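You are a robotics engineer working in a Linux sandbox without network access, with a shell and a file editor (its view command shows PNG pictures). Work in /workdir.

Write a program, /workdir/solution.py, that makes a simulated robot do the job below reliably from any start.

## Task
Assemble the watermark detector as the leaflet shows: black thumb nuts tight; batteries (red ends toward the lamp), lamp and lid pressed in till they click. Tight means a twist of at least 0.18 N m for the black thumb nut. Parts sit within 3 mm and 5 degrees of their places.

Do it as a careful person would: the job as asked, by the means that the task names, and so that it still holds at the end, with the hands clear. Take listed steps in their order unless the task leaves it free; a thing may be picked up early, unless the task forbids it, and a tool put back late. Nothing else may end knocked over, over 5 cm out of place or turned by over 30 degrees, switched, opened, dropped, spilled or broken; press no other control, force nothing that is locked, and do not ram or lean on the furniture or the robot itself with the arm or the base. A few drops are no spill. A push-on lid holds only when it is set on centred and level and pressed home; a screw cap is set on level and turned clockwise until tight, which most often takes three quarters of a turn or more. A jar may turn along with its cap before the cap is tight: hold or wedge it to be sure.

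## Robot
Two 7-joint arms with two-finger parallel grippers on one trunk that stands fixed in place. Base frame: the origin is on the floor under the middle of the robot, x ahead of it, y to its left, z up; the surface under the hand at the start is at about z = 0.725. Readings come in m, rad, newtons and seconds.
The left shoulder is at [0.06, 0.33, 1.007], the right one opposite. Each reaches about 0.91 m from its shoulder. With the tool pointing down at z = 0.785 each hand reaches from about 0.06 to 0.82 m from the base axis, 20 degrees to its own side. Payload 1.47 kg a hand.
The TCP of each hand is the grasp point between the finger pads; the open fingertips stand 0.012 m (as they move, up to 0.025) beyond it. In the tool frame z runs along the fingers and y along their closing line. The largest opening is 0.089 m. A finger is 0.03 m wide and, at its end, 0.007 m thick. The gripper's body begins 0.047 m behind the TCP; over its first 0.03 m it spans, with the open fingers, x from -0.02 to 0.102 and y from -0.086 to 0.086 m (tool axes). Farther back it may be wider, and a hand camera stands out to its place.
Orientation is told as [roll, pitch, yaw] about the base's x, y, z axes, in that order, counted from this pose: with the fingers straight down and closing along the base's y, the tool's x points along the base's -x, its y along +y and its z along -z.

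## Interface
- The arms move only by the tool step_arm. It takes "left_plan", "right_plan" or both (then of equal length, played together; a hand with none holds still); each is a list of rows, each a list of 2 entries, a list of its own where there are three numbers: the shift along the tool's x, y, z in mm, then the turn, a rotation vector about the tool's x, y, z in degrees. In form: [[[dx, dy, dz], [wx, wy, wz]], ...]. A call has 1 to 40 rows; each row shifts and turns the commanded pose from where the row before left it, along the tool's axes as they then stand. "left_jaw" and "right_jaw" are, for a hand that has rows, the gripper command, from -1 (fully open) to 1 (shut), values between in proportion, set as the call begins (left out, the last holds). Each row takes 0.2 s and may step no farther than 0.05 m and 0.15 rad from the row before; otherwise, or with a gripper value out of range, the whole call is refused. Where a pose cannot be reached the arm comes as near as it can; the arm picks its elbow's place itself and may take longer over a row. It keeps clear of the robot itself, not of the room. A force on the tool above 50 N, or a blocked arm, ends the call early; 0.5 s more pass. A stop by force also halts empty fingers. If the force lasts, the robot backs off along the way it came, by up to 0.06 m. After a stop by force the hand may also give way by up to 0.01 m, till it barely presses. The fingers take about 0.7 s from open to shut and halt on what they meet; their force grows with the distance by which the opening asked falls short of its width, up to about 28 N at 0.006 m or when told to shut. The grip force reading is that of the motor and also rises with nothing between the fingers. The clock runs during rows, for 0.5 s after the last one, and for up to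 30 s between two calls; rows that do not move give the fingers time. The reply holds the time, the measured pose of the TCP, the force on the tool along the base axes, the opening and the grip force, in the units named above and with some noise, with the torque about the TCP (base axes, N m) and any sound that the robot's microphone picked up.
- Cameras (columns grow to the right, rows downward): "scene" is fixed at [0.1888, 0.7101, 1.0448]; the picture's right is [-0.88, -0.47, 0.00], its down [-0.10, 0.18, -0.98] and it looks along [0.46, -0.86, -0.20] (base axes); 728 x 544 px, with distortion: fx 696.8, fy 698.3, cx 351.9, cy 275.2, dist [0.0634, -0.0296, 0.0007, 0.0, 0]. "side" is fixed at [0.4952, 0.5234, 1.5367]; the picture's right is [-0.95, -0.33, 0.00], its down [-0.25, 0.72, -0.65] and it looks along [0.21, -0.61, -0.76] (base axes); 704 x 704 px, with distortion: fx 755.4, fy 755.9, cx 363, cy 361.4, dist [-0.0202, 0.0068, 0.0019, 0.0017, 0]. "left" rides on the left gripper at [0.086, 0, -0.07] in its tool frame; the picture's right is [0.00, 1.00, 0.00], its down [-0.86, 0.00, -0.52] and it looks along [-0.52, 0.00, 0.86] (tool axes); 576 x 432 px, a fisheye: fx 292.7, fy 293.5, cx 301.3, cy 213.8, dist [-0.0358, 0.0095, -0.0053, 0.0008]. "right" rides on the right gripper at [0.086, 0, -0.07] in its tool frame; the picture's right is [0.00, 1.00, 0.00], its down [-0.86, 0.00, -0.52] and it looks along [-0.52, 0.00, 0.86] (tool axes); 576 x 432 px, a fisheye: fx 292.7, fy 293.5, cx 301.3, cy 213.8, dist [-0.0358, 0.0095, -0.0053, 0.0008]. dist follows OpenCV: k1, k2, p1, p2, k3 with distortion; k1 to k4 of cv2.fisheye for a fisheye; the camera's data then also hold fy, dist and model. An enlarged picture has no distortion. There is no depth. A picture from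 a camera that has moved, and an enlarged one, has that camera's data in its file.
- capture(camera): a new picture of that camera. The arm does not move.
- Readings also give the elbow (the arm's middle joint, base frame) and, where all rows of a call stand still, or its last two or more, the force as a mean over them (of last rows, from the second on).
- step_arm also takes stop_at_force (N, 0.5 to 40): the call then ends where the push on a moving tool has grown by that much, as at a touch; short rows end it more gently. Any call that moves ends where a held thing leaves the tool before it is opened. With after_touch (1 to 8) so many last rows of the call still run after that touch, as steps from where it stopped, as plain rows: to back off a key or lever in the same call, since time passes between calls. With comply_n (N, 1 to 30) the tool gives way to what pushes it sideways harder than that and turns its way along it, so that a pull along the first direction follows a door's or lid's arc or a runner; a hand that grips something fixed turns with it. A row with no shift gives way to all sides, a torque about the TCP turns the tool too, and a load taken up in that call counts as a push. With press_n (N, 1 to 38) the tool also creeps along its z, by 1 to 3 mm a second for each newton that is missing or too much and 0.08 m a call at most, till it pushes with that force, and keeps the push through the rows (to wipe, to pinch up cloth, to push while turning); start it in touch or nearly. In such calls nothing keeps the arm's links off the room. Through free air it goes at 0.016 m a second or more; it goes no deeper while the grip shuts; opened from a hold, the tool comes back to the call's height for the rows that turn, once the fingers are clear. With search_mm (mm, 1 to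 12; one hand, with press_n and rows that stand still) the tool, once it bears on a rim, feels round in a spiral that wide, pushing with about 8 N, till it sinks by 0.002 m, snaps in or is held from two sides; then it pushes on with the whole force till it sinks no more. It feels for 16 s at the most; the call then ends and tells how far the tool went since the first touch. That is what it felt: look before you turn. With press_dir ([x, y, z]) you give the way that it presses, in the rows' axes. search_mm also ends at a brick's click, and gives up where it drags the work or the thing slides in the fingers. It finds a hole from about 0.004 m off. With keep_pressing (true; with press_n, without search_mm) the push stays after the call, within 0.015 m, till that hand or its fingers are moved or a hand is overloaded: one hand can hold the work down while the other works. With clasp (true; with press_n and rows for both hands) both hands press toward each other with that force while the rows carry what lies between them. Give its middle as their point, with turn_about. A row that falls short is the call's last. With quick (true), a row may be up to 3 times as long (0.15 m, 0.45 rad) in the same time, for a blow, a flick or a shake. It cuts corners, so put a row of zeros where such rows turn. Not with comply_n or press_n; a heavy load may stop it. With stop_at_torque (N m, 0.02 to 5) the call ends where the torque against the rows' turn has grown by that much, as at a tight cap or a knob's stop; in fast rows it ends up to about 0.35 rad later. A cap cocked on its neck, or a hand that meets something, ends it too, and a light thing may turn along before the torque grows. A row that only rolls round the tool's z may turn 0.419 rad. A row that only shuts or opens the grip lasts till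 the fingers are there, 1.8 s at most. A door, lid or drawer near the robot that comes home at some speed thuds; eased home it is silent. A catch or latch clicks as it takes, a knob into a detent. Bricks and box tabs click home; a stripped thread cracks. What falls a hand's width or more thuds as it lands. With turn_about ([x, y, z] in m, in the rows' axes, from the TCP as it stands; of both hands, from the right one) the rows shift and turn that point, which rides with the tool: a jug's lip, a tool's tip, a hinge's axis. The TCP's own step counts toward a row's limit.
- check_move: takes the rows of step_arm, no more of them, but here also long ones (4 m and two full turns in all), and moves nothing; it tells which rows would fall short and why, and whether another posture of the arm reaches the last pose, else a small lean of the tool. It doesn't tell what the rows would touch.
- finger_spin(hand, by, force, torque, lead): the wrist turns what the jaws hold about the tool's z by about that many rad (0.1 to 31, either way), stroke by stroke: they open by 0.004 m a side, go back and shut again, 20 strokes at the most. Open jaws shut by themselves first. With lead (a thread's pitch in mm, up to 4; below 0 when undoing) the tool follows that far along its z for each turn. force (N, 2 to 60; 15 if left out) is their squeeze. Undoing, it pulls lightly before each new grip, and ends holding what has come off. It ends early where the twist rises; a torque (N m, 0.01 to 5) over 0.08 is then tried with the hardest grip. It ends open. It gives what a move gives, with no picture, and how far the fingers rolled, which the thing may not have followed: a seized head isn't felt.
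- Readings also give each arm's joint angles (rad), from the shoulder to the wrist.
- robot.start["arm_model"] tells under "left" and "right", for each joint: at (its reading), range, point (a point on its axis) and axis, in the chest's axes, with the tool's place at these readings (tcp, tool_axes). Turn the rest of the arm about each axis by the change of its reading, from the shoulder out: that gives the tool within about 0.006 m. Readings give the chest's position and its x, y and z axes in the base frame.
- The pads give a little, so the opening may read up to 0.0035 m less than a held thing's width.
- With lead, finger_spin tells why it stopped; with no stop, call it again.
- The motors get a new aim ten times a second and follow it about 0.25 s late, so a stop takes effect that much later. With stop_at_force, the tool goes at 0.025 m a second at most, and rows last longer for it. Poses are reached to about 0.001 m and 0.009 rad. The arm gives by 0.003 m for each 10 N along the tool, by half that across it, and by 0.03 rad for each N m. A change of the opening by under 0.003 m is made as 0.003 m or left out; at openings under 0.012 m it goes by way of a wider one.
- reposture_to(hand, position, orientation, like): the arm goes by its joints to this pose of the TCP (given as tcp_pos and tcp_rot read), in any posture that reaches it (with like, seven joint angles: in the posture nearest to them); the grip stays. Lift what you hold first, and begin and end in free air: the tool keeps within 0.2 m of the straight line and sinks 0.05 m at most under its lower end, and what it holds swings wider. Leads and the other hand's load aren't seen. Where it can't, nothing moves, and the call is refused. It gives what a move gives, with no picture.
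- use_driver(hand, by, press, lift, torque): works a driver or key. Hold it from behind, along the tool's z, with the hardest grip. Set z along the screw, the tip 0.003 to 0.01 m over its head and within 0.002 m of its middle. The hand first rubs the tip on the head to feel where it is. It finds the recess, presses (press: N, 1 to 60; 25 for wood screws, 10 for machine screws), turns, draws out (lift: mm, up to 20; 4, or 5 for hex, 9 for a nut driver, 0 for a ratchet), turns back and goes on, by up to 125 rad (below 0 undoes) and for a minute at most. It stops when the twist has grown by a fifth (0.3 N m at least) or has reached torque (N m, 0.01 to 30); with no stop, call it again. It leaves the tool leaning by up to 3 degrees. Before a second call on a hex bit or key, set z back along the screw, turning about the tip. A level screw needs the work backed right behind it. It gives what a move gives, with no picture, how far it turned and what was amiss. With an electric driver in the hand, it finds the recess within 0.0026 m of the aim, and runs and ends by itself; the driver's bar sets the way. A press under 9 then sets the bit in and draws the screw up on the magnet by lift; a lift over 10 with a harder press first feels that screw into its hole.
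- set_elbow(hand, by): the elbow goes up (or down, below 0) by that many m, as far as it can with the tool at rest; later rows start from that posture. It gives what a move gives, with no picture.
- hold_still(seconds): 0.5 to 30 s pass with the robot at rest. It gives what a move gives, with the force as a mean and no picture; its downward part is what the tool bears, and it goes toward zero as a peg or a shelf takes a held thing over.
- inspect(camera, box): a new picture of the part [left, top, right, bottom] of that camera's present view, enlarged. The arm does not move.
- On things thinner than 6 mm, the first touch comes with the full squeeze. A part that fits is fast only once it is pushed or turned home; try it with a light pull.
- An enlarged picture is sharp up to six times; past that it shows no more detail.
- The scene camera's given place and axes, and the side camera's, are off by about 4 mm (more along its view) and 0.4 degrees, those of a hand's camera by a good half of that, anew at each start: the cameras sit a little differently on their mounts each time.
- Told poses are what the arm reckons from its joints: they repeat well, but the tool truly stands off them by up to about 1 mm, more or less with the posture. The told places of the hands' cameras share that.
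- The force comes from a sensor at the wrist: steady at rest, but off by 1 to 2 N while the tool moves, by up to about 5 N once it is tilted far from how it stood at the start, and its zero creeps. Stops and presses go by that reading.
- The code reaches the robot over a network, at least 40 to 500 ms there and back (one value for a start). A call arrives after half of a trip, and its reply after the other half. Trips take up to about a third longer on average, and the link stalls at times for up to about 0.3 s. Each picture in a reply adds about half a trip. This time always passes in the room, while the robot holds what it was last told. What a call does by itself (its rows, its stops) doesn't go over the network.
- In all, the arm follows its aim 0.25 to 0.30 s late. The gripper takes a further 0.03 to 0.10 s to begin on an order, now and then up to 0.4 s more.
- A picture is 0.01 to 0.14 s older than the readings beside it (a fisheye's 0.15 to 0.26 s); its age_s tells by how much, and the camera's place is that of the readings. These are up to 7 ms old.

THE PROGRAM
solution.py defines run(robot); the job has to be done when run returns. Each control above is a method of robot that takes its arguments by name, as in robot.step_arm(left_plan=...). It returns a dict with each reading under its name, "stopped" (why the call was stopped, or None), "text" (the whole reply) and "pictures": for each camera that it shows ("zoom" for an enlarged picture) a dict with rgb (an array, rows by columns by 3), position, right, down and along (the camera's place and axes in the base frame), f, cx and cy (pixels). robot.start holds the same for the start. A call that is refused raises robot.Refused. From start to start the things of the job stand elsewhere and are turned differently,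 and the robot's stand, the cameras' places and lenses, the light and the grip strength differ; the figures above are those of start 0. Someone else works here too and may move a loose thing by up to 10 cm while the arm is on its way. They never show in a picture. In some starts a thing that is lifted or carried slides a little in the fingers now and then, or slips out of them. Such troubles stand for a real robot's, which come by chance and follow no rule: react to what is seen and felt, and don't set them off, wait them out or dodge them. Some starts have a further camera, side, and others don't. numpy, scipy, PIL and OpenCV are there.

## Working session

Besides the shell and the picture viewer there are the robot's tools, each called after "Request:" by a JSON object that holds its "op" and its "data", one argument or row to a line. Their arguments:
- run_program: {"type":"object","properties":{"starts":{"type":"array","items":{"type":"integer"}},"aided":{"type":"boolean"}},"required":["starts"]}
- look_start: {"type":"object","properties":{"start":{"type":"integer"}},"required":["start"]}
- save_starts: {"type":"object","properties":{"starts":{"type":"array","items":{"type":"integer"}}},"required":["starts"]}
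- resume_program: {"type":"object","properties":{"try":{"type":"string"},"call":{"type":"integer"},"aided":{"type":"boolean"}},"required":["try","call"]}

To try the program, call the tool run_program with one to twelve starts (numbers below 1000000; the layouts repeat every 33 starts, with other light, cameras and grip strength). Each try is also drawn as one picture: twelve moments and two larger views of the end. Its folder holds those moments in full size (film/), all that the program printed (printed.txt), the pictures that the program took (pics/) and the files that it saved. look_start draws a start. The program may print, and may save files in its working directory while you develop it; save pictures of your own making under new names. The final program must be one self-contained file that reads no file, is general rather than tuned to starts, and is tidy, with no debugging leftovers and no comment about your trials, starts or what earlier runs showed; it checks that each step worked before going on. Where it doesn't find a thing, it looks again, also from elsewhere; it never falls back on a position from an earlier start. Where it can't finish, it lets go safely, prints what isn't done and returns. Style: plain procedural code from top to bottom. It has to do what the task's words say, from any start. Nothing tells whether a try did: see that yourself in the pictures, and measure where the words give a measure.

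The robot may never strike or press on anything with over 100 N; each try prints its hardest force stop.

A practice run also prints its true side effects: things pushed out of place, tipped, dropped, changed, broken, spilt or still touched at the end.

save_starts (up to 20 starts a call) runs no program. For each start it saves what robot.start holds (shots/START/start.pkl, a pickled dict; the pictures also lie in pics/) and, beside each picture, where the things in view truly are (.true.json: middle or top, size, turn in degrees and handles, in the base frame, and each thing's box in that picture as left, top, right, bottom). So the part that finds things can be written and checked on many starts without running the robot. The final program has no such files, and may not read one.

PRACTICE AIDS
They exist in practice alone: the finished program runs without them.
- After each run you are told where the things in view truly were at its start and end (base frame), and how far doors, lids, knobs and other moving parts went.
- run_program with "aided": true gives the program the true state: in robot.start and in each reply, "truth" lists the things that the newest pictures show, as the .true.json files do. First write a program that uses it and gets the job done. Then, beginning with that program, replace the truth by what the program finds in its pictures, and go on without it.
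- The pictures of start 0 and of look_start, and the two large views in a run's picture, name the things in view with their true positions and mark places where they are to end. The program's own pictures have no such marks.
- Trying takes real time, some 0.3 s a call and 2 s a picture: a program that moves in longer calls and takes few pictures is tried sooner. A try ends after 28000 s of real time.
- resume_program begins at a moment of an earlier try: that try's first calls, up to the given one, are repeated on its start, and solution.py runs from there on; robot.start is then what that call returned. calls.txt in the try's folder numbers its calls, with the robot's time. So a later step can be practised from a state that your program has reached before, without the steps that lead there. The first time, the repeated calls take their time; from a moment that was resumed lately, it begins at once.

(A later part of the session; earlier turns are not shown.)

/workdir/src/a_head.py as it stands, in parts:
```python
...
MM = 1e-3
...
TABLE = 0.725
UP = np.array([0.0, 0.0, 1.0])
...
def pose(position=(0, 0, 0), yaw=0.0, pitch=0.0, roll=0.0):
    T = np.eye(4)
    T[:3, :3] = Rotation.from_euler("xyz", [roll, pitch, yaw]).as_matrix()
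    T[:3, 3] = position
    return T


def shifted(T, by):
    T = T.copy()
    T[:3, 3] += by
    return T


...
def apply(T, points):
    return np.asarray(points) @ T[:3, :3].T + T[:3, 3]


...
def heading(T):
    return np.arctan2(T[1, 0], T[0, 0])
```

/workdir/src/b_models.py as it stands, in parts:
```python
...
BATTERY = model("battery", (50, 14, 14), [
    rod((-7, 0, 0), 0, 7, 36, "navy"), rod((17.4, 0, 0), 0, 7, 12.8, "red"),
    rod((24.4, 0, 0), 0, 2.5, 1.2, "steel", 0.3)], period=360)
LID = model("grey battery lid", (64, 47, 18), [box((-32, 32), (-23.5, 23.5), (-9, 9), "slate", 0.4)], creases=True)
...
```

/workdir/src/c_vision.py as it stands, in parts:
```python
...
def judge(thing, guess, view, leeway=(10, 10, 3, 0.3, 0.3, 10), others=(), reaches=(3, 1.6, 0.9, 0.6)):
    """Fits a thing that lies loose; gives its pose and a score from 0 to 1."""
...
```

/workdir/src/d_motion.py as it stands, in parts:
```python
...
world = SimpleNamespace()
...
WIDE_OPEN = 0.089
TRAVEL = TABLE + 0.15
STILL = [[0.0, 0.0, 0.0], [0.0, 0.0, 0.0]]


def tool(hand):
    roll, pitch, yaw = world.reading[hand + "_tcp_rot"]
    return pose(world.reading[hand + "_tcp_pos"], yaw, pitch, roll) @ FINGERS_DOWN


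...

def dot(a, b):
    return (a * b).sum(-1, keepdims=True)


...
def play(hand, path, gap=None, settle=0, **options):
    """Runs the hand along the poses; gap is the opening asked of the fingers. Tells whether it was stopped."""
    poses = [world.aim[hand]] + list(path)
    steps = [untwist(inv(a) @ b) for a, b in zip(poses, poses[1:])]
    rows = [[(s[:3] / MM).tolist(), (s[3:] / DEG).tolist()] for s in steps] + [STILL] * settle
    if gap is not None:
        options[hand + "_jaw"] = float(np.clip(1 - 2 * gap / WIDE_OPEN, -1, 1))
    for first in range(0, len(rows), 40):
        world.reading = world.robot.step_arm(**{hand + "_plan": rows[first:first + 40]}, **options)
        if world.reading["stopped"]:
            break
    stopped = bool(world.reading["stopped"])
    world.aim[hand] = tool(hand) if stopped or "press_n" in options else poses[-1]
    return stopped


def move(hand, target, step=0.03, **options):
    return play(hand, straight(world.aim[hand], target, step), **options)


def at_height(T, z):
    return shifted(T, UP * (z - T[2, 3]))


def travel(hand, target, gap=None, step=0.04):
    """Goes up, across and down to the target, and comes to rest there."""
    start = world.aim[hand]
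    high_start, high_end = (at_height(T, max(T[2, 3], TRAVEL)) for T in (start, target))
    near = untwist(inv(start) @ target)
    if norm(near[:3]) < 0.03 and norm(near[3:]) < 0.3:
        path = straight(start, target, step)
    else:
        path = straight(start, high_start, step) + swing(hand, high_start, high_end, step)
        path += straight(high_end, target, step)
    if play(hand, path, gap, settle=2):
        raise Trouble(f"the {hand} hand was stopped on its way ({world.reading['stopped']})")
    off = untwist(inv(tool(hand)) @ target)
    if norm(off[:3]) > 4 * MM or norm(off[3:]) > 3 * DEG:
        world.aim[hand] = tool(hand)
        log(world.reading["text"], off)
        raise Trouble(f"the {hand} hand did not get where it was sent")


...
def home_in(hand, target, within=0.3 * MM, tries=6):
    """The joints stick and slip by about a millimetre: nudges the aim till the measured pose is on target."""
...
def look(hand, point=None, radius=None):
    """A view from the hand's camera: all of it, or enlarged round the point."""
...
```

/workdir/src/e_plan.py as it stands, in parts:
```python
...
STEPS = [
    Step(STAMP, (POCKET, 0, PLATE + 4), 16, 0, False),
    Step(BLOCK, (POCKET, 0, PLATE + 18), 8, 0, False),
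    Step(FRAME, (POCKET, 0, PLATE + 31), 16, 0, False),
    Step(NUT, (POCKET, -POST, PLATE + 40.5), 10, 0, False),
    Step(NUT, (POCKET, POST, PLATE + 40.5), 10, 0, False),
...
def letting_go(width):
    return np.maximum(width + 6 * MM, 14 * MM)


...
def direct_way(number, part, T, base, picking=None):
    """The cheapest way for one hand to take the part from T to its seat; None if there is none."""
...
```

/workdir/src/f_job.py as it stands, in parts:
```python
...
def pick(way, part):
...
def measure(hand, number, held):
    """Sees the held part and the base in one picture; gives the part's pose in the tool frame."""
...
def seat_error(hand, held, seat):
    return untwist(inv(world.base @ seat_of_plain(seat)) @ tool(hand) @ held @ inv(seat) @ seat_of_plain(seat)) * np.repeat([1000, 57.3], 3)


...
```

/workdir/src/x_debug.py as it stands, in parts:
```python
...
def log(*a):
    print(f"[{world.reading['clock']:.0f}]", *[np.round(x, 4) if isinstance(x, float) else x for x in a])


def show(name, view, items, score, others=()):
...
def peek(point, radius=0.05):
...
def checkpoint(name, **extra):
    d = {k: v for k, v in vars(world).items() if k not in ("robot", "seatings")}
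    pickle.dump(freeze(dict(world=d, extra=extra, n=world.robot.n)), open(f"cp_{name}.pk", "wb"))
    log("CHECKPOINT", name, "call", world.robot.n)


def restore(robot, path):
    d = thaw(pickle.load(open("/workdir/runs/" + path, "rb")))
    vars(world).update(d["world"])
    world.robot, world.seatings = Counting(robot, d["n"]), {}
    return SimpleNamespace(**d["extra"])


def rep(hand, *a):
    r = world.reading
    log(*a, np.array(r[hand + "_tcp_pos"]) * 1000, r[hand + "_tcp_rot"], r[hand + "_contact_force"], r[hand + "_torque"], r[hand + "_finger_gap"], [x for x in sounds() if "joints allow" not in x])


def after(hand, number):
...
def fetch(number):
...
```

```bash
cd /workdir && cat src/x_debug.py exp.py exp2.py build.sh dev.py t1.py t2.py tab.py mont.py
```

```text
import pickle
np.set_printoptions(precision=2, suppress=True, linewidth=200)
SHOWN = [0]


def log(*a):
    print(f"[{world.reading['clock']:.0f}]", *[np.round(x, 4) if isinstance(x, float) else x for x in a])


def show(name, view, items, score, others=()):
    im = (255 * (view.rgb[..., ::-1] / 255) ** 0.7).astype(np.uint8).copy()
    for th, T in items:
        seen = outline(th, T, view, [o for o in others if o[0] is not th.solids or norm(o[1] - T) > 1e-6] + [view.hand])
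        if seen.count < 3:
            continue
        _, _, off, found, px = find_edges(view, seen, 0.6 * MM)
        for a, o, f in zip(pixels(view, seen.place), off, found):
            cv2.circle(im, (int(a[0] * 16), int(a[1] * 16)), 16, (0, 255, 0) if f and abs(o) < max(.35 * MM, .8 * px) else (0, 0, 255), -1, cv2.LINE_AA, 4)
    SHOWN[0] += 1
    name = f"v{SHOWN[0]:03d}_{name}"
    cv2.imwrite(name + ".jpg", im)
    pickle.dump(dict(pic=view.lens, tool=view.tool, gap=2 * (view.hand[0][2].centre[1] * -1 - 0.0035), mount=inv(view.told) @ view.camera, tint=view.table,
                     items=[(th.name, T) for th, T in items]), open(name + ".pkl", "wb"))
    log(name, [th.name for th, _ in items], np.round(score, 2))


def from_truth(robot):
    things = {t.name: t for t in (STAMP, BLOCK, FRAME, NUT, FILTER, LAMP, BATTERY, LID)}
    for t in robot.start["truth"]:
        if t["name"] == BASE.name:
            world.base = pose((*t["centre"][:2], TABLE), t["yaw"] * DEG)
        if t["name"] in things:
            th = things[t["name"]]
            T = pose((*t["centre"][:2], 0), t["yaw"] * DEG) @ USUAL_REST[th.name]
            h = th.half / MM
            world.loose.append(SimpleNamespace(thing=th, pose=T, bulk=[box((-h[0], h[0]), (-h[1], h[1]), (-30, h[2]), "white")]))


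def sounds():
    return [l for l in world.reading["text"].split("\n") if not l.startswith(("left_", "right_", "clock", "chest"))]


def peek(point, radius=0.05):
    pic = world.robot.start["pictures"].get("scene") or world.robot.capture(camera="scene")["pictures"]["scene"]
    c = apply(inv(camera_of(pic)), point)
    u, v = pic["f"] * c[0] / c[2] + pic["cx"], pic["f"] * c[1] / c[2] + pic["cy"]
    h = int(max(30, pic["f"] * radius / c[2]))
    u, v = int(np.clip(u, h, 728 - h)), int(np.clip(v, h, 544 - h))
    z = world.robot.inspect(camera="scene", box=[u - h, v - h, u + h, v + h])["pictures"]["zoom"]
    SHOWN[0] += 1
    cv2.imwrite(f"v{SHOWN[0]:03d}_peek.jpg", z["rgb"][..., ::-1])


def inhand(hand, thing, held):
    view = look(hand, (tool(hand) @ held)[:3, 3], 0.05)
    T, share = max((fit(thing, shifted(tool(hand) @ held, UP * dz), view, [], (3, 3, 3, 3, 3, 3)) for dz in (0, -0.003, 0.003)), key=lambda f: f[1])
    show("inhand", view, [(thing, T)], share)
    log("  tool", tool(hand)[:3, 3] * 1000, "part", T[:3, 3] * 1000, "in tool", (inv(tool(hand)) @ T)[:3, 3] * 1000, "expected", held[:3, 3] * 1000, opening(hand), world.reading[hand + "_contact_force"])
    peek(T[:3, 3])


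class Counting:
    def __init__(self, robot, n=0):
        self.r, self.n, self.start, self.Refused = robot, n, robot.start, robot.Refused

    def __getattr__(self, name):
        def call(**kw):
            self.n += 1
            return getattr(self.r, name)(**kw)
        return call


ALL = {t.name: t for t in (BASE, STAMP, BLOCK, FRAME, NUT, FILTER, LAMP, BATTERY, LID)}


def freeze(x):
    if isinstance(x, Solid):
        return ("solid", tuple(x))
    if isinstance(x, SimpleNamespace):
        return ("thing", x.name) if hasattr(x, "edges") else ("ns", freeze(vars(x)))
    if isinstance(x, dict):
        return {k: freeze(v) for k, v in x.items()}
    if isinstance(x, list):
        return [freeze(v) for v in x]
    if isinstance(x, tuple):
        return ("tuple", [freeze(v) for v in x])
    return x


def thaw(x):
    if isinstance(x, dict):
        return {k: thaw(v) for k, v in x.items()}
    if isinstance(x, list):
        return [thaw(v) for v in x]
    if isinstance(x, tuple):
        k, v = x
        return Solid(*v) if k == "solid" else ALL[v] if k == "thing" else SimpleNamespace(**thaw(v)) if k == "ns" else tuple(thaw(v))
    return x


def checkpoint(name, **extra):
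    d = {k: v for k, v in vars(world).items() if k not in ("robot", "seatings")}
    pickle.dump(freeze(dict(world=d, extra=extra, n=world.robot.n)), open(f"cp_{name}.pk", "wb"))
    log("CHECKPOINT", name, "call", world.robot.n)


def restore(robot, path):
    d = thaw(pickle.load(open("/workdir/runs/" + path, "rb")))
    vars(world).update(d["world"])
    world.robot, world.seatings = Counting(robot, d["n"]), {}
    return SimpleNamespace(**d["extra"])


def rep(hand, *a):
    r = world.reading
    log(*a, np.array(r[hand + "_tcp_pos"]) * 1000, r[hand + "_tcp_rot"], r[hand + "_contact_force"], r[hand + "_torque"], r[hand + "_finger_gap"], [x for x in sounds() if "joints allow" not in x])


def after(hand, number):
    step = STEPS[number]
    view = look(hand, apply(world.base, np.array(step.seat) * MM), 0.07)
    world.base, share = fit(BASE, at_height(world.base, TABLE), view, assembly(number + 1)[1:], (3, 3, 0.1, 0.03, 0.03, 2))
    T, s2 = max((fit(step.thing, shifted(world.base @ seat_of(step), UP * dz), view, assembly(number), (0.3, 0.3, 3, 2, 2, 2)) for dz in (0, 0.003, 0.006)), key=lambda f: f[1])
    show("after", view, [(BASE, world.base), (step.thing, T)], (share, s2), assembly(number) + [(step.thing.solids, T)])
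    log("  sits", untwist(inv(world.base @ seat_of(step)) @ T) * np.repeat([1000, 57.3], 3))


def fetch(number):
    step = STEPS[number]
    ways = [(direct_way(number, p, p.pose, world.base), p) for p in world.loose if p.thing is step.thing]
    way, part = min([w for w in ways if w[0]], key=lambda w: w[0].cost)
    log("STEP", step.thing.name, way.hand, way.cost, way.width, untwist(way.grip)[:3] * 1000)
    held = pick(way, part)
    world.loose[:] = [p for p in world.loose if p is not part]
    return way, held


def run(robot):
    robot = Counting(robot)
    begin(robot)
    from_truth(robot)
    for hand in HANDS:
        calibrate(hand)
    for number in range(5):
        step = STEPS[number]
        way, held = fetch(number)
        held = place(way, number, held)
        hand = way.hand
        if step.thing is NUT:
            checkpoint(f"nut{number}", way=way, held=held)
            world.reading = robot.finger_spin(hand=hand, by=31.0, lead=1.0, torque=0.05)
            world.aim[hand] = tool(hand)
            rep(hand)
            play(hand, [], 0.045, settle=2)
            after(hand, number)
            checkpoint(f"spun{number}", way=way, held=held)
            if number == 4:
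                return
        play(hand, [], letting_go(way.width), settle=2)
        move(hand, shifted(world.aim[hand], UP * 0.05), 0.015, settle=2)
        after(hand, number)
def last_joint(hand):
    return world.reading[hand + "_joint angles"][6] * (1 if hand == "right" else -1)


def screw(hand, by, step, **options):
    count = int(abs(by) / step) + 1
    lead = max(by, 0) / (2 * np.pi) * MM
    return play(hand, [world.aim[hand] @ twist(np.array([0, 0, lead, 0, 0, by]) * (i + 1) / count) for i in range(count)], **options)


def regrip(hand, to):
    play(hand, [], 0.036, settle=1)
    screw(hand, to - last_joint(hand), 0.41)
    play(hand, [], 0.0, settle=1)


def tighten(hand):
    for k in range(6):
        regrip(hand, -2.3 if k == 0 or turned > 1.0 else last_joint(hand) - 0.8)
        before, z = last_joint(hand), world.aim[hand][2, 3]
        move(hand, shifted(world.aim[hand], -UP * 1.5 * MM))
        rep(hand, "pressed")
        stopped = screw(hand, 2.3 - before, 0.2, stop_at_torque=0.28)
        turned = last_joint(hand) - before
        rep(hand, "turned", turned)
        move(hand, at_height(world.aim[hand], z - turned / 6.28 * MM))
        if stopped and turned < 0.6:
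            break
    play(hand, [], 0.04, settle=1)
    move(hand, shifted(world.aim[hand], UP * 0.05), 0.015, settle=2)


def to_nut(hand, number, height):
    target = rolled(hand, apply(world.base, np.array(STEPS[number].seat) * MM) + UP * (21.8 + height) * MM, -UP, -2.3)
    travel(hand, shifted(target, UP * 0.03), 0.04)
    move(hand, target, 0.005, stop_at_force=5, settle=1)
    home_in(hand, target, 0.5 * MM, 3)


def run(robot):
    x = restore(robot, "015_start24/cp_spun4.pk")
    hand = x.way.hand
    tighten(hand)
    after(hand, 4)
    to_nut(hand, 3, 0.5)
    tighten(hand)
    after(hand, 3)
    to_nut(hand, 4, -1)
    tighten(hand)
    after(hand, 4)
    r = robot.capture(camera=hand); world.robot.n += 1
    log([t for t in r.get("truth", []) if "nut" in t["name"] or "frame" in t["name"]])
    peek(apply(world.base, [0.06, 0, 0.06]))
    checkpoint("tight")
    for number in range(5, 10):
        step = STEPS[number]
        way, held = fetch(number)
        held = place(way, number, held)
        hand = way.hand
        rep(hand, "placed")
        peek(apply(world.base, np.array(step.seat) * MM))
        checkpoint(f"placed{number}", way=way, held=held)
        if step.clicks and step.thing is not BATTERY:
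            play(hand, [], settle=10, press_n=20)
            rep(hand, "pressed", seat_error(hand, held, way.seat))
        play(hand, [], letting_go(way.width), settle=2)
        move(hand, shifted(world.aim[hand], UP * 0.04), 0.015, settle=2)
        after(hand, number)
        if step.thing is BATTERY:
            top = apply(world.base, np.array(step.seat) * MM) + UP * 7 * MM
            target = world.aim[hand].copy()
            target[:3, 3] = top + UP * 24.4 * MM
            move(hand, shifted(target, UP * 0.012), gap=0.0, settle=3)
            move(hand, shifted(target, -UP * 0.003), 0.002, stop_at_force=3, settle=1)
            rep(hand, "touch", (tool(hand)[2, 3] - target[2, 3]) * 1000)
            for f in (8, 16, 25):
                play(hand, [], settle=6, press_n=f)
                rep(hand, "pressed", f, (tool(hand)[2, 3] - target[2, 3]) * 1000)
            move(hand, shifted(world.aim[hand], UP * 0.04), 0.015, settle=2, gap=0.06)
            after(hand, number)
    peek(apply(world.base, [0.0, 0, 0.04]), 0.1)
#!/bin/bash
cd /workdir; cat src/[a-h]_*.py src/x_debug.py ${1:-exp.py} > solution.py; python3 -m py_compile solution.py
import glob,pickle,json,time
exec(''.join(open(f).read() for f in sorted(glob.glob('/workdir/src/[abc]_*.py'))))
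R0=np.diag([-1.,1.,-1.])
def toolpose(p,rpy):
    T=pose(p,rpy[2],rpy[1],rpy[0]); T[:3,:3]=T[:3,:3]@R0; return T
THINGS=[BASE,STAMP,BLOCK,FRAME,NUT,FILTER,LAMP,BATTERY,LID]
def draw(view,items,others=[],gamma=0.7):
    im=(255*(view.rgb[...,::-1]/255)**gamma).astype(np.uint8).copy()
    for th,T in items:
        seen=outline(th,T,view,others+[view.hand])
        if seen.count<3: continue
        _,_,off,found,px=find_edges(view,seen,0.6*MM)
        for a,o,f in zip(pixels(view,seen.place),off,found): cv2.circle(im,(int(a[0]*16),int(a[1]*16)),16,(0,255,0) if f and abs(o)<max(.35*MM,.8*px) else (0,0,255),-1,cv2.LINE_AA,4)
    return im
def montage(ims,cols,out='/tmp/m.png',sc=1):
    H=max(i.shape[0] for i in ims);W=max(i.shape[1] for i in ims)
    M=np.zeros(((len(ims)+cols-1)//cols*H,cols*W,3),np.uint8)
    for k,i in enumerate(ims): M[k//cols*H:k//cols*H+i.shape[0],k%cols*W:k%cols*W+i.shape[1]]=i
    cv2.imwrite(out,cv2.resize(M,None,fx=sc,fy=sc,interpolation=cv2.INTER_AREA))
from dev import *
from tab import truth,short
import sys
for s in map(int,sys.argv[1:]):
    d=pickle.load(open(f'shots/{s}/start.pkl','rb')); TT=truth(s); t0=time.time()
    V=[make_view(d['pictures'][h],toolpose(d[h+'_tcp_pos'],d[h+'_tcp_rot']),0.0888,np.eye(4)) for h in HANDS]
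    o=f'{s:2d}'
    for th in THINGS:
        S=distinct(sum([search(th,[USUAL_REST[th.name]],v,(0.28,-0.6),(0.98,0.5)) for v in V],[]))
        o+=f' |{short[th.name]}'
        tr=[t for t in TT if t['name']==th.name]; used=[]
        for t in tr:
            m=[(sc,T) for sc,T in S if norm(T[:2,3]-t['centre'][:2])<0.012]
            if m:
                sc,T=m[0]; used.append(sc); per=max(th.period,1e-6); e=abs((heading(T)-t['yaw']*DEG+per/2)%per-per/2)/DEG
                o+=f' {sc:.2f}'+(f'(Y{e:.0f})' if e>5 else '')
            else: o+=' --'
        f=[sc for sc,T in S if sc not in used]
        if f and f[0]>0.2: o+=f' F{f[0]:.2f}'
    print(o,f'{time.time()-t0:.0f}s',flush=True)
import sys,pickle,time
exec(open('solution.py').read())
from tab import truth
for s in map(int,sys.argv[1:]):
    d=pickle.load(open(f'shots/{s}/start.pkl','rb')); d['truth']=truth(s); r=SimpleNamespace(start=d); begin(r); from_truth(r); t0=time.time(); o=f'{s}'
    for n,step in enumerate(STEPS):
        ws=[direct_way(n,p,p.pose,world.base) for p in world.loose if p.thing is step.thing]
        o+=' |'+step.thing.name.split()[-1][:3]+' '+','.join('--' if w is None else f'{w.hand[0]}{w.cost:.1f}' for w in ws)
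    print(o,[len(v.cost) for v in world.seatings.values()] if s==0 else '',f'{time.time()-t0:.1f}s')
import json,glob,pickle
import numpy as np
short={'detector base':'base','stamp plate':'stamp','clear acrylic block':'block','blue clamp frame':'frame','green filter slide':'filt','black thumb nut':'nut','orange lamp plug':'lamp','battery':'bat','grey battery lid':'lid','battery rest':'brest','filter holder':'fhold','frame rest':'frest'}
def truth(s):
    out=[]
    for f in sorted(glob.glob(f'shots/{s}/pics/*.true.json')):
        for t in json.load(open(f))['things']:
            if not any(o['name']==t['name'] and o['centre']==t['centre'] for o in out): out.append(t)
    return out
if __name__=='__main__':
  for s in range(33):
    T=truth(s)
    d=pickle.load(open(f'shots/{s}/start.pkl','rb'))
    print(s,list(d['pictures']), d['left_tcp_pos'],d['right_tcp_pos'], 'z0',min(t['foot_top_z'][0] for t in T))
    T.sort(key=lambda t:list(short).index(t['name']) if t['name'] in short else 99)
    print('   ',' '.join(f"{short.get(t['name'],t['name'])}({t['centre'][0]*1000:.0f},{t['centre'][1]*1000:.0f},{t['yaw']:.0f})" for t in T if t['name'] not in('battery rest','filter holder','frame rest')))
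import sys,cv2,numpy as np
# usage: mont.py out cols scale rot files...
out,cols,sc,rot=sys.argv[1],int(sys.argv[2]),float(sys.argv[3]),int(sys.argv[4])
ims=[cv2.imread(f) for f in sys.argv[5:]]
if rot: ims=[cv2.rotate(i,cv2.ROTATE_180) for i in ims]
ims=[cv2.resize(i,None,fx=sc,fy=sc,interpolation=cv2.INTER_AREA if sc<1 else cv2.INTER_CUBIC) for i in ims]
H=max(i.shape[0] for i in ims);W=max(i.shape[1] for i in ims)
rows=(len(ims)+cols-1)//cols
M=np.zeros((rows*H,cols*W,3),np.uint8)
for k,(i,f) in enumerate(zip(ims,sys.argv[5:])):
    y,x=k//cols*H,k%cols*W; M[y:y+i.shape[0],x:x+i.shape[1]]=i
    cv2.putText(M,f.split('/')[-1][:-4],(x+3,y+12),0,0.45,(0,255,255),1)
cv2.imwrite(out,M)
```

View /workdir/start0/pics/000_side.png

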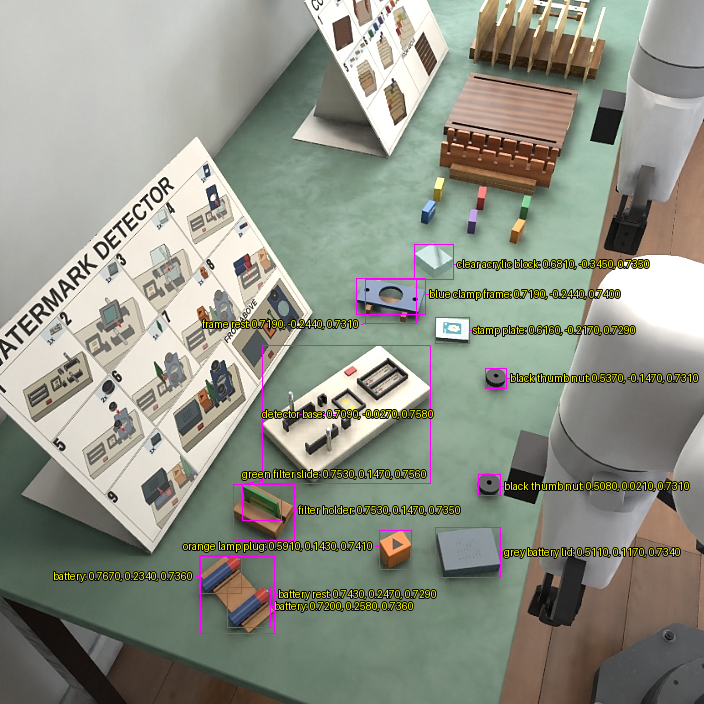

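View /workdir/start0/pics/000_scene.png

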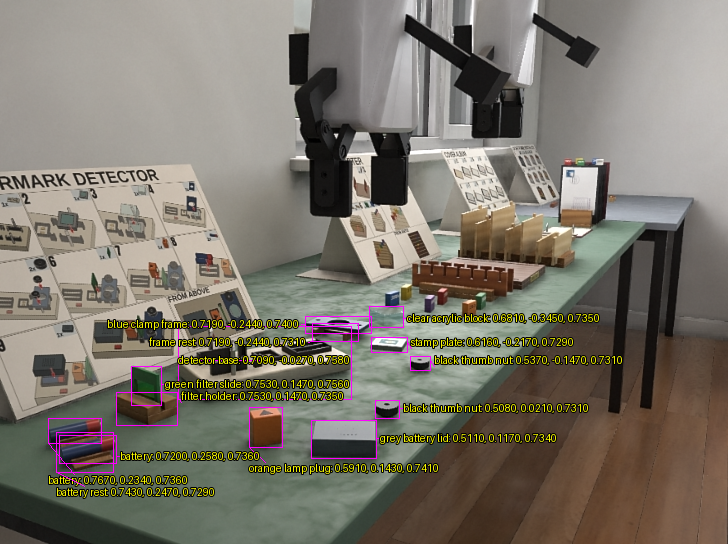

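```bash
cd /workdir && python3 tab.py && tail -30 runs/018_start24/printed.txt && tail -12 runs/018_start24/calls.txt | cut -c1-200
```

```text
0 ['scene', 'right', 'left', 'side'] [0.4365, 0.2265, 0.9952] [0.4408, -0.1415, 1.0486] z0 0.725
    base(709,-27,61) stamp(616,-217,-77) block(681,-345,-122) frame(719,-244,-86) filt(753,147,-100) nut(537,-147,-176) nut(508,21,-127) lamp(591,143,-43) bat(720,258,-118) bat(767,234,-118) lid(511,117,26)
1 ['scene', 'right', 'left', 'side'] [0.4242, 0.1842, 1.032] [0.4772, -0.2901, 1.0069] z0 0.725
    base(687,-65,-70) stamp(570,-269,-87) block(581,-350,-120) frame(709,-320,-116) filt(762,109,-108) nut(912,-363,-142) nut(770,-217,-145) lamp(665,118,-77) bat(657,235,-96) bat(709,230,-96) lid(523,52,-156) orange index tab(570,-505,-99) purple index tab(645,-505,-81) green index tab(570,-570,-88)
2 ['scene', 'right', 'left', 'side'] [0.5492, 0.3419, 0.9761] [0.4316, -0.1677, 1.0248] z0 0.725
    base(685,91,-148) stamp(589,-60,-114) block(505,-138,-106) frame(719,-178,-93) filt(797,265,-76) nut(582,-163,-97) nut(676,-45,112) lamp(647,219,-85) bat(757,338,-93) bat(808,335,-93) lid(507,-3,-118) orange index tab(570,-355,-99) purple index tab(645,-355,-81) green index tab(570,-420,-88)
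3 ['scene', 'right', 'left', 'side'] [0.4079, 0.2196, 1.0414] [0.4521, -0.0992, 0.9913] z0 0.725
    base(579,66,-151) stamp(526,-170,-80) block(501,-288,-63) frame(634,-163,-80) filt(667,214,-92) nut(431,-22,10) nut(563,-336,-175) lamp(561,246,-53) bat(621,322,-105) bat(672,309,-105) lid(406,289,31) orange index tab(470,-405,-99) purple index tab(545,-405,-82)
4 ['scene', 'right', 'left', 'side'] [0.5487, 0.3084, 1.0108] [0.5447, -0.2401, 0.9873] z0 0.725
    base(592,15,-75) stamp(509,-162,-72) block(490,-242,-74) frame(650,-160,-101) filt(664,214,-87) nut(415,-9,179) nut(777,-231,-75) lamp(443,68,-65) bat(621,298,-81) bat(672,306,-81) lid(411,209,47) purple index tab(545,-405,-81) orange index tab(470,-405,-99) blue index tab(620,-405,-98)
5 ['scene', 'right', 'left', 'side'] [0.4731, 0.2506, 0.9964] [0.4188, -0.1969, 1.0707] z0 0.725
    base(475,5,-81) stamp(415,-196,-87) block(542,-160,-69) frame(644,-98,-109) filt(645,147,-60) nut(678,-184,109) nut(570,-270,8) lamp(397,185,-95) bat(543,323,-86) bat(595,327,-86) lid(627,22,-21) orange index tab(420,-405,-99) purple index tab(495,-405,-81) blue index tab(570,-405,-98)
6 ['scene', 'right', 'left', 'side'] [0.5432, 0.357, 0.9737] [0.4335, -0.1621, 1.0574] z0 0.725
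    base(497,102,69) stamp(545,-124,-81) block(462,-186,-69) frame(668,-177,-66) filt(662,39,-127) nut(469,-49,104) nut(765,-71,-176) lamp(683,112,-27) bat(715,232,-66) bat(763,253,-66) lid(527,271,-127) orange index tab(520,-455,-99)
7 ['scene', 'right', 'left', 'side'] [0.4539, 0.237, 0.9979] [0.4445, -0.1296, 1.0397] z0 0.725
    base(554,89,-56) stamp(570,-80,-93) block(574,-223,-92) frame(655,-157,-82) filt(744,215,-86) nut(690,-58,40) nut(682,-264,-109) lamp(645,237,-78) bat(709,327,-88) bat(760,329,-88) lid(479,312,16) orange index tab(520,-355,-99) purple index tab(595,-355,-82)
8 ['scene', 'right', 'left', 'side'] [0.417, 0.2006, 1.0338] [0.4405, -0.1416, 1.0608] z0 0.725
    base(671,-30,-3) stamp(649,-132,-71) block(550,-134,-111) frame(755,-203,-99) filt(778,71,-107) nut(598,-251,180) nut(622,-322,-121) lamp(656,197,-78) bat(681,320,-88) bat(733,322,-88) lid(598,116,-63)
9 ['scene', 'right', 'left', 'side'] [0.4266, 0.1789, 1.0323] [0.4228, -0.1885, 1.0445] z0 0.725
    base(699,-95,90) stamp(564,-258,-69) block(491,-286,-96) frame(716,-283,-98) filt(744,122,-76) nut(520,-186,-121) nut(576,-400,-160) lamp(670,91,-81) bat(835,165,-58) bat(879,192,-58) lid(592,193,-5)
10 ['scene', 'right', 'left', 'side'] [0.2934, 0.6555, 1.04] [0.38, -0.0944, 1.0667] z0 0.725
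    base(546,94,104) stamp(499,-108,-66) block(602,-236,-134) frame(670,-101,-91) filt(760,240,-85) nut(704,-190,55) nut(703,20,-74) lamp(693,175,-92) bat(647,341,-102) bat(697,329,-102) lid(536,318,-27) orange index tab(520,-355,-99)
11 ['scene', 'right', 'left', 'side'] [0.4395, 0.1448, 1.0242] [0.5678, -0.3205, 1.0129] z0 0.725
    base(618,-60,-180) stamp(605,-308,-100) block(698,-358,-82) frame(699,-278,-94) filt(778,-4,-104) nut(509,-174,120) nut(593,-210,125) lamp(750,65,-41) bat(690,216,-87) bat(742,218,-87) lid(526,58,16) orange index tab(570,-505,-99) purple index tab(645,-505,-81) blue index tab(720,-505,-98) green index tab(570,-570,-88)
12 ['scene', 'right', 'left', 'side'] [0.4819, 0.23, 1.0001] [0.4473, -0.1194, 1.0275] z0 0.725
    base(634,42,76) stamp(500,-113,-103) block(568,-237,-83) frame(732,-213,-107) filt(692,235,-86) nut(481,-219,-127) nut(692,-330,-82) lamp(597,199,-75) bat(707,320,-92) bat(759,319,-92) lid(541,279,-35) orange index tab(520,-405,-99) purple index tab(595,-405,-82)
13 ['scene', 'right', 'left', 'side'] [0.4033, 0.2272, 1.0295] [0.4355, -0.1562, 1.0116] z0 0.725
    base(559,51,-40) stamp(478,-177,-50) block(490,-255,-116) frame(713,-125,-107) filt(726,200,-88) nut(662,-247,-132) nut(726,-255,58) lamp(730,77,-87) bat(690,269,-66) bat(738,290,-66) lid(583,318,36) orange index tab(520,-405,-99) purple index tab(595,-405,-81) green index tab(520,-470,-88)
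14 ['scene', 'right', 'left', 'side'] [0.4516, 0.2321, 1.0445] [0.4499, -0.224, 1.0023] z0 0.725
    base(602,-37,-177) stamp(623,-162,-88) block(626,-254,-108) frame(729,-182,-110) filt(654,77,-108) nut(546,-191,-54) nut(544,-246,98) lamp(778,197,-81) bat(640,306,-125) bat(683,276,-125) lid(523,95,84) orange index tab(570,-405,-99) purple index tab(645,-405,-81) green index tab(570,-470,-88)
15 ['scene', 'right', 'left', 'side'] [0.5632, 0.2244, 0.9876] [0.4024, -0.2288, 1.0507] z0 0.725
    base(641,-69,157) stamp(474,-84,-101) block(662,-312,-116) frame(680,-229,-80) filt(704,139,-69) nut(469,-326,39) nut(566,-302,-13) lamp(594,118,-33) bat(612,263,-86) bat(664,266,-86) lid(463,47,-164) orange index tab(520,-455,-99) purple index tab(595,-455,-81)
16 ['scene', 'right', 'left', 'side'] [0.4166, 0.2012, 1.0776] [0.4308, -0.1688, 1.0179] z0 0.725
    base(458,16,-77) stamp(516,-155,-83) block(504,-300,-103) frame(670,-182,-105) filt(657,230,-99) nut(574,-312,7) nut(697,-315,-42) lamp(589,217,-33) bat(610,316,-101) bat(661,306,-101) lid(643,36,67) orange index tab(470,-405,-99) purple index tab(545,-405,-81) blue index tab(620,-405,-98) green index tab(470,-470,-88)
17 ['scene', 'right', 'left', 'side'] [0.4838, 0.2914, 1.0041] [0.4532, -0.2012, 1.0] z0 0.725
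    base(661,52,89) stamp(503,-90,-82) block(584,-235,-95) frame(696,-213,-105) filt(733,205,-106) nut(526,78,-67) nut(468,-299,103) lamp(597,222,-92) bat(638,296,-88) bat(690,298,-88) lid(512,176,110) orange index tab(520,-405,-99) purple index tab(595,-405,-81)
18 ['scene', 'right', 'left', 'side'] [0.4835, 0.2911, 1.0203] [0.3759, -0.1093, 1.0772] z0 0.725
    base(505,53,93) stamp(507,-99,-70) block(453,-228,-81) frame(665,-139,-62) filt(650,233,-66) nut(684,47,171) nut(566,-234,-180) lamp(479,211,-66) bat(621,343,-93) bat(672,340,-93) lid(499,327,91) orange index tab(470,-355,-99)
19 ['scene', 'right', 'left', 'side'] [0.5678, 0.3517, 1.0328] [0.4378, -0.1506, 1.0485] z0 0.725
    base(621,-33,6) stamp(630,-183,-110) block(527,-210,-92) frame(725,-194,-88) filt(669,112,-90) nut(776,-307,-130) nut(787,133,174) lamp(750,179,-98) bat(694,276,-93) bat(746,274,-93) lid(533,285,125) orange index tab(570,-405,-99)
20 ['scene', 'right', 'left', 'side'] [0.436, 0.3462, 1.0086] [0.3868, -0.0621, 1.067] z0 0.725
    base(517,189,86) stamp(535,-54,-90) block(576,-237,-66) frame(695,-87,-96) filt(789,138,-65) nut(649,-235,-172) nut(638,48,116) lamp(653,117,-80) bat(741,306,-102) bat(792,294,-102) lid(639,282,141)
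21 ['scene', 'right', 'left', 'side'] [0.4598, 0.2709, 1.0181] [0.4381, -0.1504, 1.0515] z0 0.725
    base(551,22,-26) stamp(537,-237,-83) block(539,-332,-71) frame(688,-276,-88) filt(724,143,-125) nut(657,-151,146) nut(716,-87,1) lamp(757,32,-78) bat(699,220,-90) bat(751,220,-90) lid(577,232,-101) orange index tab(520,-455,-99)
22 ['scene', 'right', 'left', 'side'] [0.4933, 0.0923, 1.0032] [0.4809, -0.4456, 1.0152] z0 0.725
    base(556,-205,7) stamp(559,-336,-85) block(606,-445,-66) frame(661,-351,-102) filt(624,-23,-63) nut(702,-499,-3) nut(459,-349,61) lamp(705,19,-45) bat(617,147,-127) bat(658,116,-127) lid(487,-80,178) orange index tab(520,-555,-99) purple index tab(595,-555,-81) green index tab(520,-620,-88)
23 ['scene', 'right', 'left', 'side'] [0.4552, 0.0861, 1.0223] [0.5742, -0.3228, 0.998] z0 0.725
    base(514,-60,166) stamp(579,-288,-82) block(464,-318,-102) frame(745,-291,-101) filt(731,14,-105) nut(620,-186,121) nut(647,-425,-117) lamp(494,46,-84) bat(592,224,-113) bat(640,204,-113) lid(697,-69,59) purple index tab(595,-505,-81) orange index tab(520,-505,-99) blue index tab(670,-505,-98) red index tab(595,-570,-83)
24 ['scene', 'right', 'left', 'side'] [0.5603, 0.3601, 1.0203] [0.458, -0.0679, 1.0087] z0 0.725
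    base(459,79,20) stamp(460,-136,-55) block(357,-169,-96) frame(599,-70,-63) filt(614,291,-115) nut(576,-146,3) nut(463,-38,83) lamp(628,127,-95) bat(446,324,-79) bat(497,334,-79) lid(366,239,11) purple index tab(495,-355,-81) orange index tab(420,-355,-99)
25 ['scene', 'right', 'left', 'side'] [0.4284, 0.175, 1.0402] [0.5456, -0.2484, 0.9746] z0 0.725
    base(659,-7,-95) stamp(559,-158,-87) block(671,-284,-75) frame(673,-196,-71) filt(668,265,-91) nut(545,-66,-90) nut(446,-79,-149) lamp(627,156,-32) bat(743,310,-64) bat(790,333,-64) lid(470,74,-25) orange index tab(520,-405,-99) purple index tab(595,-405,-81) blue index tab(670,-405,-98) green index tab(520,-470,-88)
26 ['scene', 'right', 'left', 'side'] [0.4418, 0.1376, 1.0062] [0.4113, -0.323, 1.0322] z0 0.725
    base(582,-90,179) stamp(407,-169,-60) block(596,-389,-82) frame(625,-286,-118) filt(645,20,-93) nut(732,-360,-52) nut(503,-407,15) lamp(542,53,-38) bat(651,169,-81) bat(702,177,-81) lid(453,68,36) orange index tab(470,-505,-99) purple index tab(545,-505,-81)
27 ['scene', 'right', 'left', 'side'] [0.4532, 0.0902, 0.9915] [0.4008, -0.2308, 1.075] z0 0.725
    base(583,-127,153) stamp(552,-306,-66) block(530,-409,-100) frame(748,-349,-86) filt(759,-28,-92) nut(753,-213,71) nut(684,-416,-12) lamp(587,75,-47) bat(720,174,-109) bat(769,156,-109) lid(509,34,-157)
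28 ['scene', 'right', 'left', 'side'] [0.4071, 0.2203, 1.0778] [0.4364, -0.1564, 1.0277] z0 0.725
    base(537,57,-144) stamp(483,-115,-50) block(618,-261,-117) frame(658,-172,-72) filt(729,248,-78) nut(660,-331,-140) nut(715,-31,99) lamp(697,170,-48) bat(543,292,-63) bat(589,316,-63) lid(715,73,28) orange index tab(520,-405,-99) purple index tab(595,-405,-81) green index tab(520,-470,-88)
29 ['scene', 'right', 'left', 'side'] [0.5705, 0.1604, 0.974] [0.5813, -0.2999, 1.0188] z0 0.725
    base(658,-99,133) stamp(463,-184,-115) block(494,-349,-98) frame(676,-325,-75) filt(728,96,-126) nut(560,-343,-62) nut(713,-433,48) lamp(530,119,-81) bat(593,227,-108) bat(643,211,-108) lid(490,-56,-127) purple index tab(595,-505,-81) orange index tab(520,-505,-99)
30 ['scene', 'right', 'left', 'side'] [0.4222, 0.19, 1.0123] [0.4914, -0.2443, 0.9698] z0 0.725
    base(702,-23,-96) stamp(523,-156,-77) block(676,-190,-86) frame(783,-189,-72) filt(766,181,-80) nut(605,-176,-36) nut(668,-279,-7) lamp(669,169,-73) bat(670,263,-93) bat(722,260,-93) lid(520,-51,100) orange index tab(570,-455,-99) purple index tab(645,-455,-81) green index tab(570,-520,-88) blue index tab(720,-455,-98)
31 ['scene', 'right', 'left', 'side'] [0.4258, 0.1806, 1.0533] [0.4401, -0.1424, 1.0553] z0 0.725
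    base(600,40,63) stamp(528,-210,-107) block(529,-298,-127) frame(670,-179,-63) filt(642,204,-85) nut(414,-9,156) nut(681,-263,-130) lamp(555,225,-40) bat(701,291,-100) bat(752,281,-100) lid(439,119,15) orange index tab(470,-405,-99) purple index tab(545,-405,-81) blue index tab(620,-405,-98)
32 ['scene', 'right', 'left', 'side'] [0.4117, 0.2111, 1.0468] [0.4398, -0.1444, 1.0206] z0 0.725
    base(552,50,-177) stamp(486,-150,-109) block(595,-306,-79) frame(643,-221,-115) filt(666,155,-87) nut(409,9,-11) nut(593,-130,-37) lamp(568,167,-84) bat(641,224,-59) bat(686,251,-59) lid(495,220,161) orange index tab(470,-455,-99) purple index tab(545,-455,-81)
left_joint angles: [0.588, 0.194, -0.59, 2.344, 0.188, 0.853, 0.047]
left_elbow: [0.1591, 0.2992, 1.286]
right_tcp_pos: [0.3608, -0.4389, 0.9911]
right_tcp_rot: [0.0, -0.003, 1.295]
right_contact_force: [-0.2, 0.1, -0.1]
right_mean force: [-0.21, 0.09, -0.18]
right_torque: [-0.01, -0.04, 0.0]
right_finger_gap: 0.0448
right_gripper_force: 0.1
right_joint angles: [0.791, -0.909, -0.846, 2.416, -0.634, 1.457, 2.114]
right_elbow: [-0.06, -0.507, 1.214]
left joints allow a turn about the tool's z of: [3.142, -3.665]
chest position: [-0.0, -0.0001, 1.0071]
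chest axes: [[1.0, 0.0, 0.0], [0.0, 1.0, 0.0], [0.0, 0.0, 1.0]] [-0.    0.   -0.01 -0.    0.    0.  ]
Traceback (most recent call last):
  File "solution.py", line 1127, in run
    way, held = fetch(number)
                ~~~~~^^^^^^^^
  File "solution.py", line 1066, in fetch
    held = pick(way, part)
  File "solution.py", line 875, in pick
    travel(hand, shifted(part.pose @ way.grip, UP * 0.05), min(way.width + 30 * MM, WIDE_OPEN))
    ~~~~~~^^^^^^^^^^^^^^^^^^^^^^^^^^^^^^^^^^^^^^^^^^^^^^^^^^^^^^^^^^^^^^^^^^^^^^^^^^^^^^^^^^^^^
  File "solution.py", line 620, in travel
    raise Trouble(f"the {hand} hand did not get where it was sent")
<run_path>.Trouble: the left hand did not get where it was sent
269 521.2 s step_arm
270 522.3 s step_arm
271 523.5 s step_arm
272 525.3 s step_arm
273 525.6 s capture
274 525.9 s inspect
275 528.8 s step_arm
276 531.0 s step_arm
277 532.8 s step_arm
278 533.0 s inspect
279 542.3 s step_arm
280 543.8 s step_arm
```

```bash
cd /workdir && grep -n -v "^left_\|^right_\|^chest" runs/018_start24/printed.txt | tail -45 | cut -c1-260; sed -n 245,282p runs/018_start24/calls.txt | tr '\n' ';'; ls runs/018_start24
```

```text
24:[461] v005_pick ['green filter slide'] 0.81
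25:[469] gap 0.004 0.004
26:[474] v006_place ['detector base', 'green filter slide'] [0.78 0.96]
27:[474]   base [457.08  81.67 724.97] 15.9511 in hand moved [-0.87 -0.23 -0.02 -0.   -0.   -0.01]
28:[476] v007_place ['detector base', 'green filter slide'] [0.75 0.91]
29:[476]   base [457.2   81.62 724.94] 15.8399 in hand moved [-0.51 -0.6   0.02 -0.11  0.03  0.2 ]
30:[484]   over [-0.33  0.8  18.48 -0.02 -0.06  0.09]
31:[487]   down False [-0.16 -0.14 -0.12 -0.13 -0.06  0.09] [-0.2, -0.1, 2.3]
32:[487] placed [479.3  86.1 800.9] [-0.003, 0.002, 1.852] [-0.2, -0.1, 2.3] [0.0, 0.03, 0.01] 0.004 []
33:[487] CHECKPOINT placed5 call 251
34:[490] v009_after ['detector base', 'green filter slide'] [0.85 0.96]
35:[490]   sits [-0.09 -0.01 -0.02 -0.08 -0.3  -0.02]
36:[490] STEP orange lamp plug left 0.0756 0.03 [-0.    0.   27.67]
37:[497] v010_pick ['orange lamp plug'] 0.61
38:[503] gap 0.03 0.03
39:[515] v011_place ['detector base', 'orange lamp plug'] [0.83 0.72]
40:[515]   base [458.    81.11 725.15] 15.677 in hand moved [-2.44  0.07 -0.09  0.07  0.15 -0.04]
41:[517] v012_place ['detector base', 'orange lamp plug'] [0.84 0.81]
42:[517]   base [457.68  81.16 725.14] 15.7708 in hand moved [ 0.52 -0.07 -0.05  0.05  0.31 -0.05]
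43:[524]   over [-0.34  0.24  8.46  0.18  0.24 -0.1 ]
44:[525]   down True [ 0.28 -0.14  0.96  0.18  0.24  0.01] [0.5, -0.5, 0.0]
45:[525] placed [455.1  80.2 792.3] [0.005, -0.005, 0.274] [0.5, -0.5, 0.0] [0.0, 0.0, 0.03] 0.03 ["stopped in row 6 (left hand): the force on the tool changed by as much as was asked; the commanded pose now lies on the row's line, as far along as the tool got
46:[525] CHECKPOINT placed6 call 274
47:[529] pressed [ 0.6  -0.33 -0.35  0.01  0.36  0.07] [455.5  80.2 791. ] [0.002, -0.003, 0.275] [-7.9, 5.5, 19.7] [0.05, 0.21, 0.1] 0.03 ['heard: snap']
48:[533] v014_after ['detector base', 'orange lamp plug'] [0.91 0.93]
49:[533]   sits [-0.06 -0.13  0.74  0.78 -0.14 -0.43]
50:[533] STEP battery left 0.4001 0.05 [ 0.    1.55 22.75]
51:[544] clock: 543.8
70:left joints allow a turn about the tool's z of: [3.142, -3.665]
73:Traceback (most recent call last):
74:  File "<frozen runpy>", line 203, in _run_module_as_main
75:  File "<frozen runpy>", line 88, in _run_code
78:  File "solution.py", line 1127, in run
79:    way, held = fetch(number)
80:                ~~~~~^^^^^^^^
81:  File "solution.py", line 1066, in fetch
82:    held = pick(way, part)
83:  File "solution.py", line 875, in pick
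84:    travel(hand, shifted(part.pose @ way.grip, UP * 0.05), min(way.width + 30 * MM, WIDE_OPEN))
85:    ~~~~~~^^^^^^^^^^^^^^^^^^^^^^^^^^^^^^^^^^^^^^^^^^^^^^^^^^^^^^^^^^^^^^^^^^^^^^^^^^^^^^^^^^^^^
86:  File "solution.py", line 620, in travel
87:    raise Trouble(f"the {hand} hand did not get where it was sent")
88:<run_path>.Trouble: the left hand did not get where it was sent
245 480.0 s step_arm;246 481.1 s step_arm;247 482.3 s step_arm;248 483.5 s step_arm;249 486.6 s step_arm;250 486.9 s capture;251 487.2 s inspect;252 488.7 s step_arm;253 490.5 s step_arm;254 490.7 s inspect;255 497.4 s step_arm;256 497.6 s inspect;257 499.0 s step_arm;258 501.1 s step_arm;259 502.3 s step_arm;260 503.4 s step_arm;261 504.8 s step_arm;262 513.6 s step_arm;263 514.8 s step_arm;264 515.0 s inspect;265 517.1 s step_arm;266 517.4 s inspect;267 518.9 s step_arm;268 520.0 s step_arm;269 521.2 s step_arm;270 522.3 s step_arm;271 523.5 s step_arm;272 525.3 s step_arm;273 525.6 s capture;274 525.9 s inspect;275 528.8 s step_arm;276 531.0 s step_arm;277 532.8 s step_arm;278 533.0 s inspect;279 542.3 s step_arm;280 543.8 s step_arm;calls.txt
cp_placed5.pk
cp_placed6.pk
cp_tight.pk
film
film.png
pics
printed.txt
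solution.py
v001_after.jpg
v001_after.pkl
v002_after.jpg
v002_after.pkl
v003_after.jpg
v003_after.pkl
v004_peek.jpg
v005_pick.jpg
v005_pick.pkl
v006_place.jpg
v006_place.pkl
v007_place.jpg
v007_place.pkl
v008_peek.jpg
v009_after.jpg
v009_after.pkl
v010_pick.jpg
v010_pick.pkl
v011_place.jpg
v011_place.pkl
v012_place.jpg
v012_place.pkl
v013_peek.jpg
v014_after.jpg
v014_after.pkl
```

```bash
cd /workdir && python3 - <<'E'
import re
s=open('src/d_motion.py').read()
s=s.replace('''    world.aim[hand] = tool(hand) if stopped or "press_n" in options else poses[-1]
    return stopped
''','''    world.aim[hand] = tool(hand) if stopped else poses[-1]
    if "press_n" in options:
        world.aim[hand] = tool(hand) @ pose(UP * GIVE * abs(force(hand) @ tool(hand)[:3, 2]))
    return stopped
''')
s=s.replace('''def dot(a, b):''','''def force(hand):
    return np.array(world.reading[hand + "_contact_force"])


def dot(a, b):''')
s=s.replace('''TRAVEL = TABLE + 0.15
''','''TRAVEL = TABLE + 0.15
GIVE = 0.3 * MM
''')
s=s.replace('''def travel(hand,''','''def rise(hand, height, gap=None):
    """Goes straight up into free air, where the arm stands where it is told to."""
    stopped = move(hand, shifted(world.aim[hand], UP * height), 0.012, gap=gap, settle=1)
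    if norm(world.aim[hand][:3, 3] - tool(hand)[:3, 3]) > 1.5 * MM:
        world.aim[hand] = tool(hand)
    return stopped


def travel(hand,''')
open('src/d_motion.py','w').write(s)
E
cat > exp3.py <<'E'
def run(robot):
    x = restore(robot, "018_start24/cp_placed6.pk")
    hand = x.way.hand
    play(hand, [], settle=10, press_n=20)
    rep(hand, "pressed")
    play(hand, [], settle=2)
    rep(hand, "still")
    move(hand, shifted(world.aim[hand], UP * 6 * MM), settle=2)
    rep(hand, "eased", world.aim[hand][:3, 3] * 1000)
    play(hand, [], letting_go(x.way.width), settle=2)
    rise(hand, 0.04)
    rep(hand, "risen", world.aim[hand][:3, 3] * 1000)
    for number in range(7, 10):
        step = STEPS[number]
        way, held = fetch(number)
        hand = way.hand
        def above(height):
            return shifted(world.base @ way.seat @ inv(held), UP * height * MM)
        if number == 8:
            spot = shifted(tool(hand), [-0.06, -0.06, 0])
            travel(hand, spot)
            spot = shifted(spot, UP * (TABLE + 0.007 - (spot @ held)[2, 3]))
            move(hand, shifted(spot, UP * 0.004), 0.005, settle=1)
            move(hand, shifted(spot, -UP * 0.002), 0.002, stop_at_force=3, settle=1)
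            rep(hand, "on table")
            T = tool(hand) @ held
            play(hand, [], letting_go(way.width), settle=2)
            rise(hand, 0.04)
            for k in range(3):
                view = look(hand, T[:3, 3], 0.05)
                T2, sc = judge(BATTERY, pose(T[:3, 3], heading(T)), view)
                show("staged", view, [(BATTERY, T2)], sc)
                log(T[:3, 3] * 1000, T2[:3, 3] * 1000)
                world.reading = robot.hold_still(seconds=4); world.robot.n += 1
            part = SimpleNamespace(thing=BATTERY, pose=at_height(T2, TABLE + 0.007))
            way = direct_way(number, part, part.pose, world.base)
            held = pick(way, part)
        travel(hand, above(step.rim + 14))
        held = measure(hand, number, held)
        move(hand, above(step.rim + 3), 0.005, settle=2)
        held = measure(hand, number, held)
        home_in(hand, above(step.rim + 2.5))
        log("  over", seat_error(hand, held, way.seat))
        stopped = move(hand, shifted(world.aim[hand], -UP * (step.rim + 4) * MM), 0.002, stop_at_force=4, settle=1)
        rep(hand, "down", stopped, seat_error(hand, held, way.seat))
        peek(apply(world.base, np.array(step.seat) * MM))
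        checkpoint(f"placed{number}", way=way, held=held)
        if step.thing is LID:
            play(hand, [], settle=10, press_n=20)
            rep(hand, "pressed", seat_error(hand, held, way.seat))
            move(hand, shifted(world.aim[hand], UP * 5 * MM), settle=2)
        play(hand, [], letting_go(way.width), settle=2)
        rep(hand, "let go")
        rise(hand, 0.04)
        after(hand, number)
        if step.thing is BATTERY:
            top = apply(world.base, np.array(step.seat) * MM) + UP * 7 * MM
            target = world.aim[hand].copy()
            target[:3, 3] = top + UP * 24.4 * MM
            move(hand, shifted(target, UP * 0.012), gap=0.0, settle=3)
            move(hand, shifted(target, -UP * 0.003), 0.002, stop_at_force=3, settle=1)
            rep(hand, "touch", (tool(hand)[2, 3] - target[2, 3]) * 1000)
            for f in (8, 16, 25):
                play(hand, [], settle=6, press_n=f)
                rep(hand, "pressed", f, (tool(hand)[2, 3] - target[2, 3]) * 1000)
            rise(hand, 0.045)
            play(hand, [], 0.06, settle=1)
            after(hand, number)
    peek(apply(world.base, [0.0, 0, 0.04]), 0.1)
E
./build.sh exp3.py
```

```text
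(no output)
```

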